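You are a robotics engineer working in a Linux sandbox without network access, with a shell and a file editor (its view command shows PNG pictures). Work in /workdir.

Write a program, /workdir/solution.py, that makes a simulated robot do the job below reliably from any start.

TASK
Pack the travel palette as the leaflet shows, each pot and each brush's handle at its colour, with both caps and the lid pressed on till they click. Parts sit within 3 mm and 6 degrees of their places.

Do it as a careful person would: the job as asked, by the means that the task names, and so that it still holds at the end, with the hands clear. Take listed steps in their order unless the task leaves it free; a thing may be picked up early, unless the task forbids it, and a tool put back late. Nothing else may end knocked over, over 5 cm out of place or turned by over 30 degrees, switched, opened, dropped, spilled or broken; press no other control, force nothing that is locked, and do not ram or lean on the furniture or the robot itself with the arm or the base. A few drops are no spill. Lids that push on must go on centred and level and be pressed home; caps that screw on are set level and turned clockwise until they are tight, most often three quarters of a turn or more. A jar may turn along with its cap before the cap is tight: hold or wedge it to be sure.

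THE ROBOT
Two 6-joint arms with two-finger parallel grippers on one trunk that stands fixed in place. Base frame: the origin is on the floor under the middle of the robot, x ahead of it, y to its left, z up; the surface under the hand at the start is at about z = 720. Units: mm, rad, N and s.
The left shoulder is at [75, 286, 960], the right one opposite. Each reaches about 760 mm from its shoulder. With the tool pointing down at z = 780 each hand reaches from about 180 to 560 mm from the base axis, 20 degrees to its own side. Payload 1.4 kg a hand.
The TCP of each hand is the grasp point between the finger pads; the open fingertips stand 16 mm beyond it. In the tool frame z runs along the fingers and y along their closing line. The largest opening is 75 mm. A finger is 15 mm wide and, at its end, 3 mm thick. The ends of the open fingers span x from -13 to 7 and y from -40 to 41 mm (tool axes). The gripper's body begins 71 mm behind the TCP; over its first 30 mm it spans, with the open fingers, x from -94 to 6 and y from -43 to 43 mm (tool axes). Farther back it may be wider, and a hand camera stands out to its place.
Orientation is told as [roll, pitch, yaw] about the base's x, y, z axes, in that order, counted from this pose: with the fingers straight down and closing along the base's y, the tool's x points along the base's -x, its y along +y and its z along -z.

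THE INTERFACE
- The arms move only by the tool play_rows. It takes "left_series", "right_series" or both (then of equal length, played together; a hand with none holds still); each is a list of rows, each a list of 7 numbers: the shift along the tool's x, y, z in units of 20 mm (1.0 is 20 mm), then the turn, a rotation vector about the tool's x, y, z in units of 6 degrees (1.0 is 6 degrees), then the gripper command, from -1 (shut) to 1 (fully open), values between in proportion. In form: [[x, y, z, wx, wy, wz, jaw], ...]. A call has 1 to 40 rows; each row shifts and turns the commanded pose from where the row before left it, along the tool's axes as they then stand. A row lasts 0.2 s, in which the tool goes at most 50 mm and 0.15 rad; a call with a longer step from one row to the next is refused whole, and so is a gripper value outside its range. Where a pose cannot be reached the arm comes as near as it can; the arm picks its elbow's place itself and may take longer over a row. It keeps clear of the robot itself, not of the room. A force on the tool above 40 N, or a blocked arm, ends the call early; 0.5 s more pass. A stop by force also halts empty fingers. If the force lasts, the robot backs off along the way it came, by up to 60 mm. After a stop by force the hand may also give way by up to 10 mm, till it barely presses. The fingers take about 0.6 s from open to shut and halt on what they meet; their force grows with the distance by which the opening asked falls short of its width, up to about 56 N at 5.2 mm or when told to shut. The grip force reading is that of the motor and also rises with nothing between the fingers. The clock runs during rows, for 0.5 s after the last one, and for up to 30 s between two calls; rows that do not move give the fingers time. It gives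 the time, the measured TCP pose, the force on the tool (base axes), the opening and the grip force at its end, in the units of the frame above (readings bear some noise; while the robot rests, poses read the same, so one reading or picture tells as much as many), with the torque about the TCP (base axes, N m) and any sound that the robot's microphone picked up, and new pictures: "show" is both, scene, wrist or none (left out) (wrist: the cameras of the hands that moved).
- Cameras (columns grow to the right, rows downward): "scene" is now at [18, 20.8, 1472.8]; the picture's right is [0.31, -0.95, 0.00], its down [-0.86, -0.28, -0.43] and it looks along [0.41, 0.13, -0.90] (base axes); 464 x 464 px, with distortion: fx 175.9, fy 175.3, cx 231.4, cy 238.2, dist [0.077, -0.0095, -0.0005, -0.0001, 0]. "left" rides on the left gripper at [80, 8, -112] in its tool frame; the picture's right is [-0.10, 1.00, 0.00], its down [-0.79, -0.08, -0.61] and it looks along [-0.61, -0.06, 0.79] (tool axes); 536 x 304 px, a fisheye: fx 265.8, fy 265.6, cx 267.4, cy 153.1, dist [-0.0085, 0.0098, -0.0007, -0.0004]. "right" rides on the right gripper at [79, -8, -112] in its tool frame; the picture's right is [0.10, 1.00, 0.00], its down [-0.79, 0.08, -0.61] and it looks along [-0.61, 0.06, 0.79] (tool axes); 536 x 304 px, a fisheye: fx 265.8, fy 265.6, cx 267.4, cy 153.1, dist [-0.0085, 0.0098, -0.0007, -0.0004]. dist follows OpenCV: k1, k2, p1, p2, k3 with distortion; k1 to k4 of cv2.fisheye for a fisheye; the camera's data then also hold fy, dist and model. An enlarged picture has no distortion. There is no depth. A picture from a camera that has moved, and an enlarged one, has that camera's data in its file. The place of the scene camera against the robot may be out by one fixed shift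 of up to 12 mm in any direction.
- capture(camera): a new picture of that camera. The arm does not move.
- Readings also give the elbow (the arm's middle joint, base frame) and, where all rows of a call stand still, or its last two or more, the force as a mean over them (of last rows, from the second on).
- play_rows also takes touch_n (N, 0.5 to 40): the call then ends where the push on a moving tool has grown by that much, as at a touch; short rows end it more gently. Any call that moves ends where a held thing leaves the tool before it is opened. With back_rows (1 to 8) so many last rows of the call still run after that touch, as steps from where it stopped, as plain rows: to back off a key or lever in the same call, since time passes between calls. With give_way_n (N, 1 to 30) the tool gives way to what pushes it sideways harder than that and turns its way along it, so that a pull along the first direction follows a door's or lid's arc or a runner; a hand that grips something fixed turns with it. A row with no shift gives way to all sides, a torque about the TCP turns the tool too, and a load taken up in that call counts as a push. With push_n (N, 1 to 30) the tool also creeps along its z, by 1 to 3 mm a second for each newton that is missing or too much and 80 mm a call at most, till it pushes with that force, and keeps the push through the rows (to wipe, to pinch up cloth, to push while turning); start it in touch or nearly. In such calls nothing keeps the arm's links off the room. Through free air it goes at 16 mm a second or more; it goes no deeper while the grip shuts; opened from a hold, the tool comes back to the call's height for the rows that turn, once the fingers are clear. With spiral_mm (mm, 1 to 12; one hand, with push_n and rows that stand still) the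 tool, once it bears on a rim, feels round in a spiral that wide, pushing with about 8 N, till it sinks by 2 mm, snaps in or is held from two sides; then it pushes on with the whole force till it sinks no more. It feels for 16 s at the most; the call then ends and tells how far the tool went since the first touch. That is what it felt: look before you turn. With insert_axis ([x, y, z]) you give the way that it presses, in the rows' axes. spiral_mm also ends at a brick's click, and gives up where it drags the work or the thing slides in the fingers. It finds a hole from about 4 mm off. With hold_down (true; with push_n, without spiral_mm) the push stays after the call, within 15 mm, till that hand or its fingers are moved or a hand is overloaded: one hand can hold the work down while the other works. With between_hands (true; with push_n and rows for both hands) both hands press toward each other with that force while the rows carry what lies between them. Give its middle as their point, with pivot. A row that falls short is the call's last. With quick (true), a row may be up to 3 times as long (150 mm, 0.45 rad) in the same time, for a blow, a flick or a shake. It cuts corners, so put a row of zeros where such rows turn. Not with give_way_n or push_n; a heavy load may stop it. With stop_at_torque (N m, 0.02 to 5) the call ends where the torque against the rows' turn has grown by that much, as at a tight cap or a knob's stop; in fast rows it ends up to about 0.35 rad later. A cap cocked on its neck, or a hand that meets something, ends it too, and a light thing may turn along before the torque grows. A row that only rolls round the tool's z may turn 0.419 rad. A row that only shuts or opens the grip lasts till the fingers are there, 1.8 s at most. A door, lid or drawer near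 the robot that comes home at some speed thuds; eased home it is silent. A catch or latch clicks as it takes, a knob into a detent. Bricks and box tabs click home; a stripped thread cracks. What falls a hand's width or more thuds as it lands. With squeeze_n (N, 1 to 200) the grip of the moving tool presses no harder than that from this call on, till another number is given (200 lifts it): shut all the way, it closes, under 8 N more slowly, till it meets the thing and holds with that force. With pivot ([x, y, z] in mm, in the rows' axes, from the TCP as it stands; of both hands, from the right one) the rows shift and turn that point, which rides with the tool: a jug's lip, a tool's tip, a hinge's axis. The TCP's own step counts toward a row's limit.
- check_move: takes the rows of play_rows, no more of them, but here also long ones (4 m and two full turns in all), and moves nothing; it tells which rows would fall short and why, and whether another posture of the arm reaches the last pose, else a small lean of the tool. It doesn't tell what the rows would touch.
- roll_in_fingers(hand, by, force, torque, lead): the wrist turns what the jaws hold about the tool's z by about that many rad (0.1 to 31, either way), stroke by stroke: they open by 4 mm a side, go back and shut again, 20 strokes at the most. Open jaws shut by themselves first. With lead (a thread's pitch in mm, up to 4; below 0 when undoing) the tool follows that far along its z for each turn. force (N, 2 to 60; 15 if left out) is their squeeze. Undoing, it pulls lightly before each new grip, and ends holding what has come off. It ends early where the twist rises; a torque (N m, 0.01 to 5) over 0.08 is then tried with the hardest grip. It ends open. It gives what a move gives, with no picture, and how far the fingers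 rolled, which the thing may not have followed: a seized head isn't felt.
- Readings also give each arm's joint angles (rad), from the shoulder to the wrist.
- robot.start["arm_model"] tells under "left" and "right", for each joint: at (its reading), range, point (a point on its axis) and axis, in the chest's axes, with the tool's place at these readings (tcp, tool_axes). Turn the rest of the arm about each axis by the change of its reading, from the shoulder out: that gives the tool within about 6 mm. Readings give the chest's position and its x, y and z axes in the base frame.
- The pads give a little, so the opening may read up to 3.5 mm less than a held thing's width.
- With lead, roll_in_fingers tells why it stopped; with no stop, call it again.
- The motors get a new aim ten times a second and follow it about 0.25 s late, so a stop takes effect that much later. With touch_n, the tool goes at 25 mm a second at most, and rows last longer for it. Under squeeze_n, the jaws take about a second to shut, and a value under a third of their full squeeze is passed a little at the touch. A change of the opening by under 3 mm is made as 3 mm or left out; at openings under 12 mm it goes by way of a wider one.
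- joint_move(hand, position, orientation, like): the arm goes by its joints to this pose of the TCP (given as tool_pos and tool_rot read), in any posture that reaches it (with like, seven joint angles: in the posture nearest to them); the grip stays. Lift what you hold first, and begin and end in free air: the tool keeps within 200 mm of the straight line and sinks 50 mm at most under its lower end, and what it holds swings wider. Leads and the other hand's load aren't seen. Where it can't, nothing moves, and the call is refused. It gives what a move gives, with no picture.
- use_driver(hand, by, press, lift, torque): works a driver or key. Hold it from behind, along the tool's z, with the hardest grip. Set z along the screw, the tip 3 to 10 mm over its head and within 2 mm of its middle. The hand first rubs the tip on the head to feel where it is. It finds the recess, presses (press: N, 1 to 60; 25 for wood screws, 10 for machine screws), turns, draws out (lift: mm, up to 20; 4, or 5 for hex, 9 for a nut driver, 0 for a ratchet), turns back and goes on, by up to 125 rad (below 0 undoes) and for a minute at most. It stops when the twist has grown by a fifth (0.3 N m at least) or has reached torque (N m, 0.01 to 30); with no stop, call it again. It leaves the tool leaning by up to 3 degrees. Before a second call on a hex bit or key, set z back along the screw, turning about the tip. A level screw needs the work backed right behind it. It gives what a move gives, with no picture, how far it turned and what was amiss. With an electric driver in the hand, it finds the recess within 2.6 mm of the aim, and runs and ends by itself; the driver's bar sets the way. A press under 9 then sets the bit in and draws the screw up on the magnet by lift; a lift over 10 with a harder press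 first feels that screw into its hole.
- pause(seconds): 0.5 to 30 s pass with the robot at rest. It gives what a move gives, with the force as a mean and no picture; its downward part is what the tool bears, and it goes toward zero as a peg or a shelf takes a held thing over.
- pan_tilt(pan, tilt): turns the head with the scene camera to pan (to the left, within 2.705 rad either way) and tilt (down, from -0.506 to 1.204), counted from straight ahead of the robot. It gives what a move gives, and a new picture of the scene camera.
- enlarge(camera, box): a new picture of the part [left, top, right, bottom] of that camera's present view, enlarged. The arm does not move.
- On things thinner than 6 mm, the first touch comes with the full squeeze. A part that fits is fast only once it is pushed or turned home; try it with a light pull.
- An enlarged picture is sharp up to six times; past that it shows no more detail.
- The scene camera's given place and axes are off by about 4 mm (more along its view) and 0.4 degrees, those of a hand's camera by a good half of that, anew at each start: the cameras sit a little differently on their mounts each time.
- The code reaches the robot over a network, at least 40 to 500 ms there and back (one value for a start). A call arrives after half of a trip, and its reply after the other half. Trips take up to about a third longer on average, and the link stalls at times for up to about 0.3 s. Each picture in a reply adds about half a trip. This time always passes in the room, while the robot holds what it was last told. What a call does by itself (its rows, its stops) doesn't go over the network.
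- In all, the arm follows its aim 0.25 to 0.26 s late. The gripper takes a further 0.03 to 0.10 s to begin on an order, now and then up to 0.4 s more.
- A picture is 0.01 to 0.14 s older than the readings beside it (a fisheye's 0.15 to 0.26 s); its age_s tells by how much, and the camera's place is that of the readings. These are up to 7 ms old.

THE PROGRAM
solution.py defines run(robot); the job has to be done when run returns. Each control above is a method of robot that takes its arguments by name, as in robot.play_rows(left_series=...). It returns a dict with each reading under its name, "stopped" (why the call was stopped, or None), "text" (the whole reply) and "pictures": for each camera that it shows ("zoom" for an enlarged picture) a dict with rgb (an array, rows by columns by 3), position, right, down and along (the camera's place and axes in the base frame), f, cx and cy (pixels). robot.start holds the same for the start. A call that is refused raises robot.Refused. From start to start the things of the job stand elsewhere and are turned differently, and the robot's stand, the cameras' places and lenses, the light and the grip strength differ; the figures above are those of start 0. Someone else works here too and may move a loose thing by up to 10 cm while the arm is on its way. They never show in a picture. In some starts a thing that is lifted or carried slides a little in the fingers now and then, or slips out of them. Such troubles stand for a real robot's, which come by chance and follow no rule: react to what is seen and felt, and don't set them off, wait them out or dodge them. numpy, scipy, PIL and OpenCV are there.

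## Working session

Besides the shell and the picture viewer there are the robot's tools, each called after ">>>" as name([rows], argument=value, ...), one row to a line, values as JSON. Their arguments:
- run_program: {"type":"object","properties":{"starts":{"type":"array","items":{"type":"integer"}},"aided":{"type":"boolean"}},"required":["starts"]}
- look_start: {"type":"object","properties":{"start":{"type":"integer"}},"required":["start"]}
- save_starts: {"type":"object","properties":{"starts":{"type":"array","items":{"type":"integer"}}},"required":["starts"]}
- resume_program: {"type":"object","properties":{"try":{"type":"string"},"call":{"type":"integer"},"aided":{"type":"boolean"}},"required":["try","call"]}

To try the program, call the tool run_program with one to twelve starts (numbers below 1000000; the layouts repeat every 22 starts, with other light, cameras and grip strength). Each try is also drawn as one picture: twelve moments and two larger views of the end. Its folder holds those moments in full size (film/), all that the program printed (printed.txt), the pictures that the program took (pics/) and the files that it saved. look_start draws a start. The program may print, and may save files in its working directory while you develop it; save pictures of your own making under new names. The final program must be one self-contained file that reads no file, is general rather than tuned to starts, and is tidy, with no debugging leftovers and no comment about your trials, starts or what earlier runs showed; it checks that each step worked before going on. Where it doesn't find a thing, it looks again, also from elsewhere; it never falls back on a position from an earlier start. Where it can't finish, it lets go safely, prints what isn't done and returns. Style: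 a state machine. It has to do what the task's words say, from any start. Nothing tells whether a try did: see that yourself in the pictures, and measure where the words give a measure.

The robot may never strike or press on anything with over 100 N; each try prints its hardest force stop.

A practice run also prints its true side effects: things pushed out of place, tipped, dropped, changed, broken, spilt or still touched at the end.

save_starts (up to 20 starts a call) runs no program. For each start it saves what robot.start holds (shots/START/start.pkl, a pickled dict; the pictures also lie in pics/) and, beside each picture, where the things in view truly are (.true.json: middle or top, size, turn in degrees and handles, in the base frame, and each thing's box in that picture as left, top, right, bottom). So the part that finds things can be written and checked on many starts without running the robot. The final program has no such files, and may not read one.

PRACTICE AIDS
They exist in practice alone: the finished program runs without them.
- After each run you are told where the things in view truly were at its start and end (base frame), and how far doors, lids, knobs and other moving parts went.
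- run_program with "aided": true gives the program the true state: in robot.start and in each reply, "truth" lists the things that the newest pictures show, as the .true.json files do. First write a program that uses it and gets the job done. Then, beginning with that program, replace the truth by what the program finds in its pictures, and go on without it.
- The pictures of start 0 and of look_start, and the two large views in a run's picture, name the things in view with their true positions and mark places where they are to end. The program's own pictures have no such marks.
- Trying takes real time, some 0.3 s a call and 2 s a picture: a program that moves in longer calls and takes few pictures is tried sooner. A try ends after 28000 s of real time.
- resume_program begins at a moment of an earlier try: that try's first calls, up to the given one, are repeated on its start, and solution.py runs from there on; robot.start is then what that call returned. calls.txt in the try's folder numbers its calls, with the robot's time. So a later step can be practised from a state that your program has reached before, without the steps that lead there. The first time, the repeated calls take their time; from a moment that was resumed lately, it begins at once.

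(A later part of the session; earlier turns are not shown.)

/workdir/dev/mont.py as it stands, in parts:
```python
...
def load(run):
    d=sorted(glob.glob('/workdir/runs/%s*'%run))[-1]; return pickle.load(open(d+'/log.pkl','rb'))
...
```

>>> run_program(starts=[1,2,4,6,10,13,14,19,20,7], aided=true)

```text
start 1: the program ran to its end; ended at 986 s after 611 calls; force stops 0; side effects: none; picture: runs/017_start1/film.png
truly, at the start (base frame, mm): cobalt blue pot middle [350.0, -265.0, 745.0], turned -90.0 degrees; lamp black pot middle [545.0, -332.0, 747.0], turned -90.0 degrees; sap green pot middle [415.0, -332.0, 747.0], turned -90.0 degrees; cadmium red pot middle [480.0, -265.0, 747.0], turned -90.0 degrees; titanium white pot middle [350.0, -332.0, 745.0], turned -90.0 degrees; burnt sienna pot middle [415.0, -265.0, 747.0], turned -90.0 degrees; raw sienna pot middle [569.0, -278.0, 747.0], turned -173.0 degrees; lemon yellow pot middle [480.0, -332.0, 747.0], turned -90.0 degrees; short flat brush middle [408.0, -166.0, 749.0], turned -90.0 degrees; fan blender brush middle [407.0, -119.0, 749.0], turned -90.0 degrees; sable brush middle [408.0, -211.0, 749.0], turned -90.0 degrees; blue pot cap middle [285.0, -265.0, 735.0], turned -90.0 degrees; white pot cap middle [241.0, -346.0, 732.0], turned -152.0 degrees; travel palette lid middle [389.0, 436.0, 752.0], turned -4.0 degrees; palette tray middle [415.0, 80.0, 742.0], turned -90.0 degrees; palette board middle [415.0, 80.0, 735.0], turned -90.0 degrees
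truly, at the end (base frame, mm): cobalt blue pot middle [489.0, 202.0, 749.0], turned 55.0 degrees; lamp black pot middle [490.0, 147.0, 751.0], turned 79.0 degrees; sap green pot middle [491.0, 95.0, 751.0], turned -55.0 degrees; cadmium red pot middle [491.0, 41.0, 751.0], turned -54.0 degrees; titanium white pot middle [340.0, 203.0, 749.0], turned -30.0 degrees; burnt sienna pot middle [341.0, 149.0, 751.0], turned -66.0 degrees; raw sienna pot middle [339.0, 95.0, 751.0], turned -134.0 degrees; lemon yellow pot middle [340.0, 39.0, 751.0], turned -42.0 degrees; short flat brush middle [417.0, -5.0, 748.0], turned -90.0 degrees; fan blender brush middle [416.0, -31.0, 748.0], turned -90.0 degrees; sable brush middle [416.0, -57.0, 748.0], turned -90.0 degrees; blue pot cap middle [489.0, 202.0, 764.0], turned 42.0 degrees; white pot cap middle [340.0, 203.0, 764.0], turned 100.0 degrees; travel palette lid middle [415.0, 80.0, 771.0], turned -90.0 degrees; folded blue t-shirt middle [434.0, -564.0, 749.0], turned -89.0 degrees
END calls 611 time 985 cpu 54 packed 14

start 2: the program ran to its end; ended at 951 s after 706 calls; force stops 0; side effects: none; picture: runs/017_start2/film.png
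truly, at the start (base frame, mm): cobalt blue pot middle [350.0, -215.0, 745.0], turned -90.0 degrees; lamp black pot middle [566.0, -297.0, 747.0], turned -17.0 degrees; sap green pot middle [404.0, -294.0, 747.0], turned -44.0 degrees; cadmium red pot middle [480.0, -215.0, 747.0], turned -90.0 degrees; titanium white pot middle [326.0, -294.0, 745.0], turned -57.0 degrees; burnt sienna pot middle [415.0, -215.0, 747.0], turned -90.0 degrees; raw sienna pot middle [545.0, -215.0, 747.0], turned -90.0 degrees; lemon yellow pot middle [480.0, -282.0, 747.0], turned -90.0 degrees; short flat brush middle [408.0, -116.0, 749.0], turned -90.0 degrees; fan blender brush middle [407.0, -69.0, 749.0], turned -90.0 degrees; sable brush middle [408.0, -161.0, 749.0], turned -90.0 degrees; blue pot cap middle [294.0, -222.0, 735.0], turned 16.0 degrees; white pot cap middle [245.0, -293.0, 733.0], turned 123.0 degrees; travel palette lid middle [415.0, 445.0, 753.0], turned 0.0 degrees; palette tray middle [415.0, 130.0, 742.0], turned -90.0 degrees; palette board middle [415.0, 130.0, 735.0], turned -90.0 degrees
truly, at the end (base frame, mm): cobalt blue pot middle [491.0, 252.0, 749.0], turned -70.0 degrees; lamp black pot middle [490.0, 198.0, 751.0], turned 138.0 degrees; sap green pot middle [491.0, 145.0, 751.0], turned 16.0 degrees; cadmium red pot middle [491.0, 90.0, 751.0], turned -65.0 degrees; titanium white pot middle [341.0, 252.0, 749.0], turned -49.0 degrees; burnt sienna pot middle [341.0, 199.0, 751.0], turned 96.0 degrees; raw sienna pot middle [341.0, 144.0, 751.0], turned -66.0 degrees; lemon yellow pot middle [339.0, 90.0, 751.0], turned -42.0 degrees; short flat brush middle [414.0, 44.0, 748.0], turned -90.0 degrees; fan blender brush middle [415.0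, 18.0, 748.0], turned -90.0 degrees; sable brush middle [416.0, -7.0, 748.0], turned -90.0 degrees; blue pot cap middle [491.0, 252.0, 764.0], turned 62.0 degrees; white pot cap middle [341.0, 252.0, 764.0], turned 163.0 degrees; travel palette lid middle [415.0, 130.0, 771.0], turned -90.0 degrees
Trouble in carry: the part slipped out of the right hand
END calls 706 time 951 cpu 74 packed 14

start 4: the program ran to its end; ended at 971 s after 664 calls; force stops 0; side effects: none; picture: runs/017_start4/film.png
truly, at the start (base frame, mm): cobalt blue pot middle [450.0, -115.0, 745.0], turned -90.0 degrees; lamp black pot middle [645.0, -182.0, 747.0], turned -90.0 degrees; sap green pot middle [515.0, -182.0, 747.0], turned -90.0 degrees; cadmium red pot middle [580.0, -115.0, 747.0], turned -90.0 degrees; titanium white pot middle [467.0, -196.0, 745.0], turned 86.0 degrees; burnt sienna pot middle [515.0, -115.0, 747.0], turned -90.0 degrees; raw sienna pot middle [714.0, -85.0, 738.0], turned -163.0 degrees; lemon yellow pot middle [580.0, -182.0, 747.0], turned -90.0 degrees; short flat brush middle [508.0, -16.0, 749.0], turned -90.0 degrees; fan blender brush middle [507.0, 31.0, 749.0], turned -90.0 degrees; sable brush middle [508.0, -61.0, 749.0], turned -90.0 degrees; blue pot cap middle [366.0, -99.0, 735.0], turned 30.0 degrees; white pot cap middle [355.0, -205.0, 732.0], turned -13.0 degrees; travel palette lid middle [515.0, 545.0, 753.0], turned 0.0 degrees; palette tray middle [515.0, 230.0, 742.0], turned -90.0 degrees; palette board middle [515.0, 230.0, 735.0], turned -90.0 degrees
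truly, at the end (base frame, mm): cobalt blue pot middle [591.0, 353.0, 749.0], turned -77.0 degrees; lamp black pot middle [589.0, 298.0, 751.0], turned -54.0 degrees; sap green pot middle [591.0, 244.0, 751.0], turned -17.0 degrees; cadmium red pot middle [591.0, 190.0, 751.0], turned 6.0 degrees; titanium white pot middle [441.0, 352.0, 749.0], turned 170.0 degrees; burnt sienna pot middle [439.0, 299.0, 751.0], turned -55.0 degrees; raw sienna pot middle [439.0, 245.0, 751.0], turned -139.0 degrees; lemon yellow pot middle [439.0, 191.0, 751.0], turned 7.0 degrees; short flat brush middle [515.0, 145.0, 748.0], turned -90.0 degrees; fan blender brush middle [507.0, 31.0, 749.0], turned -90.0 degrees; sable brush middle [508.0, -61.0, 749.0], turned -90.0 degrees; blue pot cap middle [591.0, 353.0, 764.0], turned 90.0 degrees; white pot cap middle [441.0, 352.0, 764.0], turned 62.0 degrees; travel palette lid middle [515.0, 545.0, 753.0], turned 0.0 degrees
Not done: short flat brush, fan blender brush, sable brush, lid
END calls 664 time 971 cpu 61 packed 10

start 6: the program ran to its end; ended at 1213 s after 715 calls; force stops 0; side effects: none; picture: runs/017_start6/film.png
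truly, at the start (base frame, mm): cobalt blue pot middle [400.0, -115.0, 745.0], turned -90.0 degrees; lamp black pot middle [619.0, -190.0, 747.0], turned 147.0 degrees; sap green pot middle [465.0, -182.0, 747.0], turned -90.0 degrees; cadmium red pot middle [545.0, -128.0, 747.0], turned 2.0 degrees; titanium white pot middle [400.0, -182.0, 745.0], turned -90.0 degrees; burnt sienna pot middle [465.0, -115.0, 747.0], turned -90.0 degrees; raw sienna pot middle [671.0, -125.0, 737.0], turned 80.0 degrees; lemon yellow pot middle [530.0, -182.0, 747.0], turned -90.0 degrees; short flat brush middle [458.0, -16.0, 749.0], turned -90.0 degrees; fan blender brush middle [457.0, 31.0, 749.0], turned -90.0 degrees; sable brush middle [458.0, -61.0, 749.0], turned -90.0 degrees; blue pot cap middle [335.0, -115.0, 735.0], turned -90.0 degrees; white pot cap middle [335.0, -182.0, 735.0], turned -90.0 degrees; travel palette lid middle [465.0, 545.0, 753.0], turned 0.0 degrees; palette tray middle [465.0, 230.0, 742.0], turned -90.0 degrees; palette board middle [465.0, 230.0, 735.0], turned -90.0 degrees
truly, at the end (base frame, mm): cobalt blue pot middle [540.0, 351.0, 749.0], turned -78.0 degrees; lamp black pot middle [539.0, 298.0, 751.0], turned -128.0 degrees; sap green pot middle [539.0, 244.0, 751.0], turned -18.0 degrees; cadmium red pot middle [539.0, 191.0, 751.0], turned 111.0 degrees; titanium white pot middle [389.0, 353.0, 749.0], turned 42.0 degrees; burnt sienna pot middle [391.0, 298.0, 751.0], turned -42.0 degrees; raw sienna pot middle [389.0, 244.0, 751.0], turned 119.0 degrees; lemon yellow pot middle [390.0, 191.0, 751.0], turned 55.0 degrees; short flat brush middle [465.0, 144.0, 748.0], turned -90.0 degrees; fan blender brush middle [463.0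, 118.0, 748.0], turned -90.0 degrees; sable brush middle [461.0, 92.0, 748.0], turned -90.0 degrees; blue pot cap middle [540.0, 351.0, 764.0], turned -19.0 degrees; white pot cap middle [389.0, 353.0, 764.0], turned -19.0 degrees; travel palette lid middle [465.0, 545.0, 753.0], turned 0.0 degrees
Not done: sable brush, lid
END calls 715 time 1212 cpu 70 packed 12

start 10: the program ran to its end; ended at 1132 s after 713 calls; force stops 0; side effects: none; picture: runs/017_start10/film.png
truly, at the start (base frame, mm): cobalt blue pot middle [424.0, -259.0, 745.0], turned 54.0 degrees; lamp black pot middle [645.0, -332.0, 747.0], turned -90.0 degrees; sap green pot middle [515.0, -332.0, 747.0], turned -90.0 degrees; cadmium red pot middle [579.0, -251.0, 747.0], turned 79.0 degrees; titanium white pot middle [462.0, -342.0, 745.0], turned -122.0 degrees; burnt sienna pot middle [515.0, -265.0, 747.0], turned -90.0 degrees; raw sienna pot middle [720.0, -243.0, 738.0], turned -87.0 degrees; lemon yellow pot middle [580.0, -332.0, 747.0], turned -90.0 degrees; short flat brush middle [508.0, -166.0, 749.0], turned -90.0 degrees; fan blender brush middle [507.0, -119.0, 749.0], turned -90.0 degrees; sable brush middle [508.0, -211.0, 749.0], turned -90.0 degrees; blue pot cap middle [358.0, -275.0, 735.0], turned -31.0 degrees; white pot cap middle [385.0, -332.0, 735.0], turned -90.0 degrees; travel palette lid middle [515.0, 395.0, 753.0], turned 0.0 degrees; palette tray middle [515.0, 80.0, 742.0], turned -90.0 degrees; palette board middle [515.0, 80.0, 735.0], turned -90.0 degrees
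truly, at the end (base frame, mm): cobalt blue pot middle [590.0, 202.0, 749.0], turned 43.0 degrees; lamp black pot middle [591.0, 148.0, 751.0], turned -66.0 degrees; sap green pot middle [591.0, 94.0, 751.0], turned -42.0 degrees; cadmium red pot middle [591.0, 41.0, 751.0], turned 44.0 degrees; titanium white pot middle [440.0, 202.0, 749.0], turned -147.0 degrees; burnt sienna pot middle [441.0, 149.0, 751.0], turned -30.0 degrees; raw sienna pot middle [441.0, 95.0, 751.0], turned -54.0 degrees; lemon yellow pot middle [441.0, 40.0, 751.0], turned -54.0 degrees; short flat brush middle [520.0, -6.0, 748.0], turned -90.0 degrees; fan blender brush middle [507.0, -119.0, 749.0], turned -90.0 degrees; sable brush middle [508.0, -211.0, 749.0], turned -90.0 degrees; blue pot cap middle [590.0, 202.0, 764.0], turned -44.0 degrees; white pot cap middle [440.0, 202.0, 764.0], turned -102.0 degrees; travel palette lid middle [515.0, 395.0, 753.0], turned 0.0 degrees
Trouble in approach: the lamp black pot isn't where it was
Trouble in approach: the short flat brush isn't where it was
Not done: short flat brush, fan blender brush, sable brush, lid
END calls 713 time 1132 cpu 74 packed 10

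start 13: the program ran to its end; ended at 1174 s after 717 calls; force stops 0; side effects: none; picture: runs/017_start13/film.png
truly, at the start (base frame, mm): cobalt blue pot middle [350.0, -265.0, 745.0], turned -90.0 degrees; lamp black pot middle [534.0, -335.0, 747.0], turned 95.0 degrees; sap green pot middle [415.0, -332.0, 747.0], turned -90.0 degrees; cadmium red pot middle [480.0, -265.0, 747.0], turned -90.0 degrees; titanium white pot middle [350.0, -332.0, 745.0], turned -90.0 degrees; burnt sienna pot middle [415.0, -265.0, 747.0], turned -90.0 degrees; raw sienna pot middle [543.0, -252.0, 747.0], turned -91.0 degrees; lemon yellow pot middle [480.0, -332.0, 747.0], turned -90.0 degrees; short flat brush middle [408.0, -166.0, 749.0], turned -90.0 degrees; fan blender brush middle [407.0, -119.0, 749.0], turned -90.0 degrees; sable brush middle [408.0, -211.0, 749.0], turned -90.0 degrees; blue pot cap middle [285.0, -265.0, 735.0], turned -90.0 degrees; white pot cap middle [285.0, -332.0, 735.0], turned -90.0 degrees; travel palette lid middle [415.0, 395.0, 753.0], turned 0.0 degrees; palette tray middle [415.0, 80.0, 742.0], turned -90.0 degrees; palette board middle [415.0, 80.0, 735.0], turned -90.0 degrees
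truly, at the end (base frame, mm): cobalt blue pot middle [490.0, 204.0, 749.0], turned -17.0 degrees; lamp black pot middle [491.0, 149.0, 751.0], turned 81.0 degrees; sap green pot middle [491.0, 96.0, 751.0], turned -54.0 degrees; cadmium red pot middle [491.0, 42.0, 751.0], turned -54.0 degrees; titanium white pot middle [341.0, 203.0, 749.0], turned -32.0 degrees; burnt sienna pot middle [340.0, 150.0, 751.0], turned -53.0 degrees; raw sienna pot middle [341.0, 96.0, 751.0], turned -55.0 degrees; lemon yellow pot middle [341.0, 41.0, 751.0], turned -42.0 degrees; short flat brush middle [413.0, -5.0, 748.0], turned -90.0 degrees; fan blender brush middle [415.0, -30.0, 748.0], turned -89.0 degrees; sable brush middle [415.0, -56.0, 748.0], turned -90.0 degrees; blue pot cap middle [490.0, 204.0, 764.0], turned 175.0 degrees; white pot cap middle [341.0, 203.0, 764.0], turned 53.0 degrees; travel palette lid middle [415.0, 81.0, 771.0], turned -90.0 degrees; folded blue t-shirt middle [434.0, -564.0, 749.0], turned -89.0 degrees
END calls 717 time 1173 cpu 62 packed 14

start 14: the program ran to its end; ended at 1175 s after 746 calls; force stops 0; side effects: none; picture: runs/017_start14/film.png
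truly, at the start (base frame, mm): cobalt blue pot middle [350.0, -115.0, 745.0], turned -90.0 degrees; lamp black pot middle [545.0, -182.0, 747.0], turned -90.0 degrees; sap green pot middle [415.0, -182.0, 747.0], turned -90.0 degrees; cadmium red pot middle [480.0, -115.0, 747.0], turned -90.0 degrees; titanium white pot middle [350.0, -182.0, 745.0], turned -90.0 degrees; burnt sienna pot middle [415.0, -115.0, 747.0], turned -90.0 degrees; raw sienna pot middle [619.0, -126.0, 737.0], turned -89.0 degrees; lemon yellow pot middle [480.0, -182.0, 747.0], turned -90.0 degrees; short flat brush middle [408.0, -16.0, 749.0], turned -90.0 degrees; fan blender brush middle [407.0, 31.0, 749.0], turned -90.0 degrees; sable brush middle [408.0, -61.0, 749.0], turned -90.0 degrees; blue pot cap middle [246.0, -84.0, 734.0], turned -173.0 degrees; white pot cap middle [243.0, -193.0, 732.0], turned 19.0 degrees; travel palette lid middle [415.0, 545.0, 753.0], turned 0.0 degrees; palette tray middle [415.0, 230.0, 742.0], turned -90.0 degrees; palette board middle [415.0, 230.0, 735.0], turned -90.0 degrees
truly, at the end (base frame, mm): cobalt blue pot middle [491.0, 353.0, 749.0], turned -79.0 degrees; lamp black pot middle [490.0, 298.0, 751.0], turned -89.0 degrees; sap green pot middle [489.0, 245.0, 751.0], turned 40.0 degrees; cadmium red pot middle [490.0, 190.0, 751.0], turned 45.0 degrees; titanium white pot middle [340.0, 354.0, 749.0], turned 29.0 degrees; burnt sienna pot middle [341.0, 299.0, 751.0], turned -42.0 degrees; raw sienna pot middle [341.0, 244.0, 751.0], turned 46.0 degrees; lemon yellow pot middle [341.0, 190.0, 751.0], turned -53.0 degrees; short flat brush middle [415.0, 145.0, 748.0], turned -90.0 degrees; fan blender brush middle [415.0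, 119.0, 748.0], turned -90.0 degrees; sable brush middle [415.0, 93.0, 748.0], turned -90.0 degrees; blue pot cap middle [491.0, 353.0, 764.0], turned -121.0 degrees; white pot cap middle [340.0, 354.0, 764.0], turned 53.0 degrees; travel palette lid middle [415.0, 230.0, 771.0], turned -90.0 degrees
END calls 746 time 1174 cpu 81 packed 14

start 19: the program ran to its end; ended at 527 s after 303 calls; force stops 0; side effects: none; picture: runs/017_start19/film.png
truly, at the start (base frame, mm): cobalt blue pot middle [400.0, -115.0, 745.0], turned -90.0 degrees; lamp black pot middle [671.0, -191.0, 737.0], turned -93.0 degrees; sap green pot middle [465.0, -182.0, 747.0], turned -90.0 degrees; cadmium red pot middle [536.0, -125.0, 747.0], turned 8.0 degrees; titanium white pot middle [392.0, -183.0, 745.0], turned -164.0 degrees; burnt sienna pot middle [465.0, -115.0, 747.0], turned -90.0 degrees; raw sienna pot middle [661.0, -116.0, 738.0], turned -153.0 degrees; lemon yellow pot middle [530.0, -182.0, 747.0], turned -90.0 degrees; short flat brush middle [458.0, -16.0, 749.0], turned -90.0 degrees; fan blender brush middle [457.0, 31.0, 749.0], turned -90.0 degrees; sable brush middle [458.0, -61.0, 749.0], turned -90.0 degrees; blue pot cap middle [294.0, -110.0, 733.0], turned 90.0 degrees; white pot cap middle [335.0, -182.0, 735.0], turned -90.0 degrees; travel palette lid middle [465.0, 545.0, 753.0], turned 0.0 degrees; folded blue t-shirt middle [484.0, -414.0, 749.0], turned -89.0 degrees; folded blue t-shirt middle [501.0, -409.0, 729.0], turned -91.0 degrees
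truly, at the end (base frame, mm): cobalt blue pot middle [541.0, 353.0, 749.0], turned -78.0 degrees; lamp black pot middle [540.0, 299.0, 751.0], turned 41.0 degrees; sap green pot middle [540.0, 244.0, 751.0], turned -6.0 degrees; cadmium red pot middle [539.0, 190.0, 751.0], turned 115.0 degrees; titanium white pot middle [392.0, -183.0, 745.0], turned -164.0 degrees; burnt sienna pot middle [465.0, -115.0, 747.0], turned -90.0 degrees; raw sienna pot middle [661.0, -116.0, 738.0], turned -153.0 degrees; lemon yellow pot middle [364.0, 5.0, 746.0], turned -89.0 degrees; short flat brush middle [458.0, -16.0, 749.0], turned -90.0 degrees; fan blender brush middle [458.0, 30.0, 749.0], turned -91.0 degrees; sable brush middle [458.0, -61.0, 749.0], turned -90.0 degrees; blue pot cap middle [293.0, -110.0, 733.0], turned 90.0 degrees; white pot cap middle [335.0, -182.0, 735.0], turned -90.0 degrees; travel palette lid middle [465.0, 545.0, 753.0], turned 0.0 degrees
Trouble in carry: the part slipped out of the left hand
Not done: lemon yellow pot, raw sienna pot, burnt sienna pot, titanium white pot, white pot cap, blue pot cap,
END calls 303 time 527 cpu 108 packed 4

start 20: the program ran to its end; ended at 902 s after 616 calls; force stops 0; side effects: none; picture: runs/017_start20/film.png
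truly, at the start (base frame, mm): cobalt blue pot middle [300.0, -65.0, 745.0], turned -90.0 degrees; lamp black pot middle [507.0, -138.0, 747.0], turned -89.0 degrees; sap green pot middle [365.0, -132.0, 747.0], turned -90.0 degrees; cadmium red pot middle [430.0, -65.0, 747.0], turned -90.0 degrees; titanium white pot middle [300.0, -132.0, 745.0], turned -90.0 degrees; burnt sienna pot middle [365.0, -65.0, 747.0], turned -90.0 degrees; raw sienna pot middle [568.0, -63.0, 737.0], turned 84.0 degrees; lemon yellow pot middle [430.0, -132.0, 747.0], turned -90.0 degrees; short flat brush middle [358.0, 34.0, 749.0], turned -90.0 degrees; fan blender brush middle [357.0, 81.0, 749.0], turned -90.0 degrees; sable brush middle [358.0, -11.0, 749.0], turned -90.0 degrees; blue pot cap middle [195.0, -60.0, 733.0], turned -60.0 degrees; white pot cap middle [235.0, -132.0, 735.0], turned -90.0 degrees; travel palette lid middle [365.0, 595.0, 753.0], turned 0.0 degrees; palette tray middle [365.0, 280.0, 742.0], turned -90.0 degrees; palette board middle [365.0, 280.0, 735.0], turned -90.0 degrees
truly, at the end (base frame, mm): cobalt blue pot middle [441.0, 401.0, 749.0], turned -20.0 degrees; lamp black pot middle [442.0, 348.0, 751.0], turned -41.0 degrees; sap green pot middle [440.0, 294.0, 751.0], turned -30.0 degrees; cadmium red pot middle [440.0, 241.0, 751.0], turned -6.0 degrees; titanium white pot middle [290.0, 403.0, 749.0], turned 16.0 degrees; burnt sienna pot middle [290.0, 349.0, 751.0], turned 102.0 degrees; raw sienna pot middle [290.0, 294.0, 751.0], turned -174.0 degrees; lemon yellow pot middle [292.0, 240.0, 751.0], turned -101.0 degrees; short flat brush middle [365.0, 195.0, 748.0], turned -91.0 degrees; fan blender brush middle [365.0,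 169.0, 748.0], turned -90.0 degrees; sable brush middle [367.0, 143.0, 748.0], turned -90.0 degrees; blue pot cap middle [441.0, 401.0, 764.0], turned -144.0 degrees; white pot cap middle [290.0, 403.0, 764.0], turned -102.0 degrees; travel palette lid middle [366.0, 280.0, 771.0], turned -90.0 degrees
Trouble in grasp: the burnt sienna pot isn't between the fingers
END calls 616 time 902 cpu 95 packed 14

start 7: the program ran to its end; ended at 1276 s after 757 calls; force stops 0; side effects: none; picture: runs/017_start7/film.png
truly, at the start (base frame, mm): cobalt blue pot middle [350.0, -65.0, 745.0], turned -90.0 degrees; lamp black pot middle [545.0, -132.0, 747.0], turned -90.0 degrees; sap green pot middle [415.0, -132.0, 747.0], turned -90.0 degrees; cadmium red pot middle [480.0, -65.0, 747.0], turned -90.0 degrees; titanium white pot middle [350.0, -132.0, 745.0], turned -90.0 degrees; burnt sienna pot middle [415.0, -65.0, 747.0], turned -90.0 degrees; raw sienna pot middle [560.0, -46.0, 747.0], turned -37.0 degrees; lemon yellow pot middle [480.0, -132.0, 747.0], turned -90.0 degrees; short flat brush middle [407.0, 34.0, 749.0], turned -90.0 degrees; fan blender brush middle [407.0, 81.0, 749.0], turned -90.0 degrees; sable brush middle [408.0, -11.0, 749.0], turned -90.0 degrees; blue pot cap middle [267.0, -30.0, 735.0], turned -136.0 degrees; white pot cap middle [263.0, -159.0, 733.0], turned -88.0 degrees; travel palette lid middle [415.0, 595.0, 753.0], turned 0.0 degrees; palette tray middle [415.0, 280.0, 742.0], turned -90.0 degrees; palette board middle [415.0, 280.0, 735.0], turned -90.0 degrees
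truly, at the end (base frame, mm): cobalt blue pot middle [488.0, 403.0, 749.0], turned -31.0 degrees; lamp black pot middle [490.0, 350.0, 751.0], turned 101.0 degrees; sap green pot middle [489.0, 294.0, 751.0], turned -43.0 degrees; cadmium red pot middle [488.0, 241.0, 751.0], turned -19.0 degrees; titanium white pot middle [340.0, 405.0, 749.0], turned 30.0 degrees; burnt sienna pot middle [339.0, 350.0, 751.0], turned -42.0 degrees; raw sienna pot middle [339.0, 296.0, 751.0], turned 83.0 degrees; lemon yellow pot middle [339.0, 242.0, 751.0], turned 79.0 degrees; short flat brush middle [413.0, 196.0, 748.0], turned -90.0 degrees; fan blender brush middle [412.0, 170.0, 748.0], turned -91.0 degrees; sable brush middle [410.0, 144.0, 748.0], turned -91.0 degrees; blue pot cap middle [488.0, 403.0, 764.0], turned -65.0 degrees; white pot cap middle [340.0, 405.0, 764.0], turned -33.0 degrees; travel palette lid middle [413.0, 281.0, 771.0], turned -91.0 degrees
END calls 757 time 1276 cpu 72 packed 14
```

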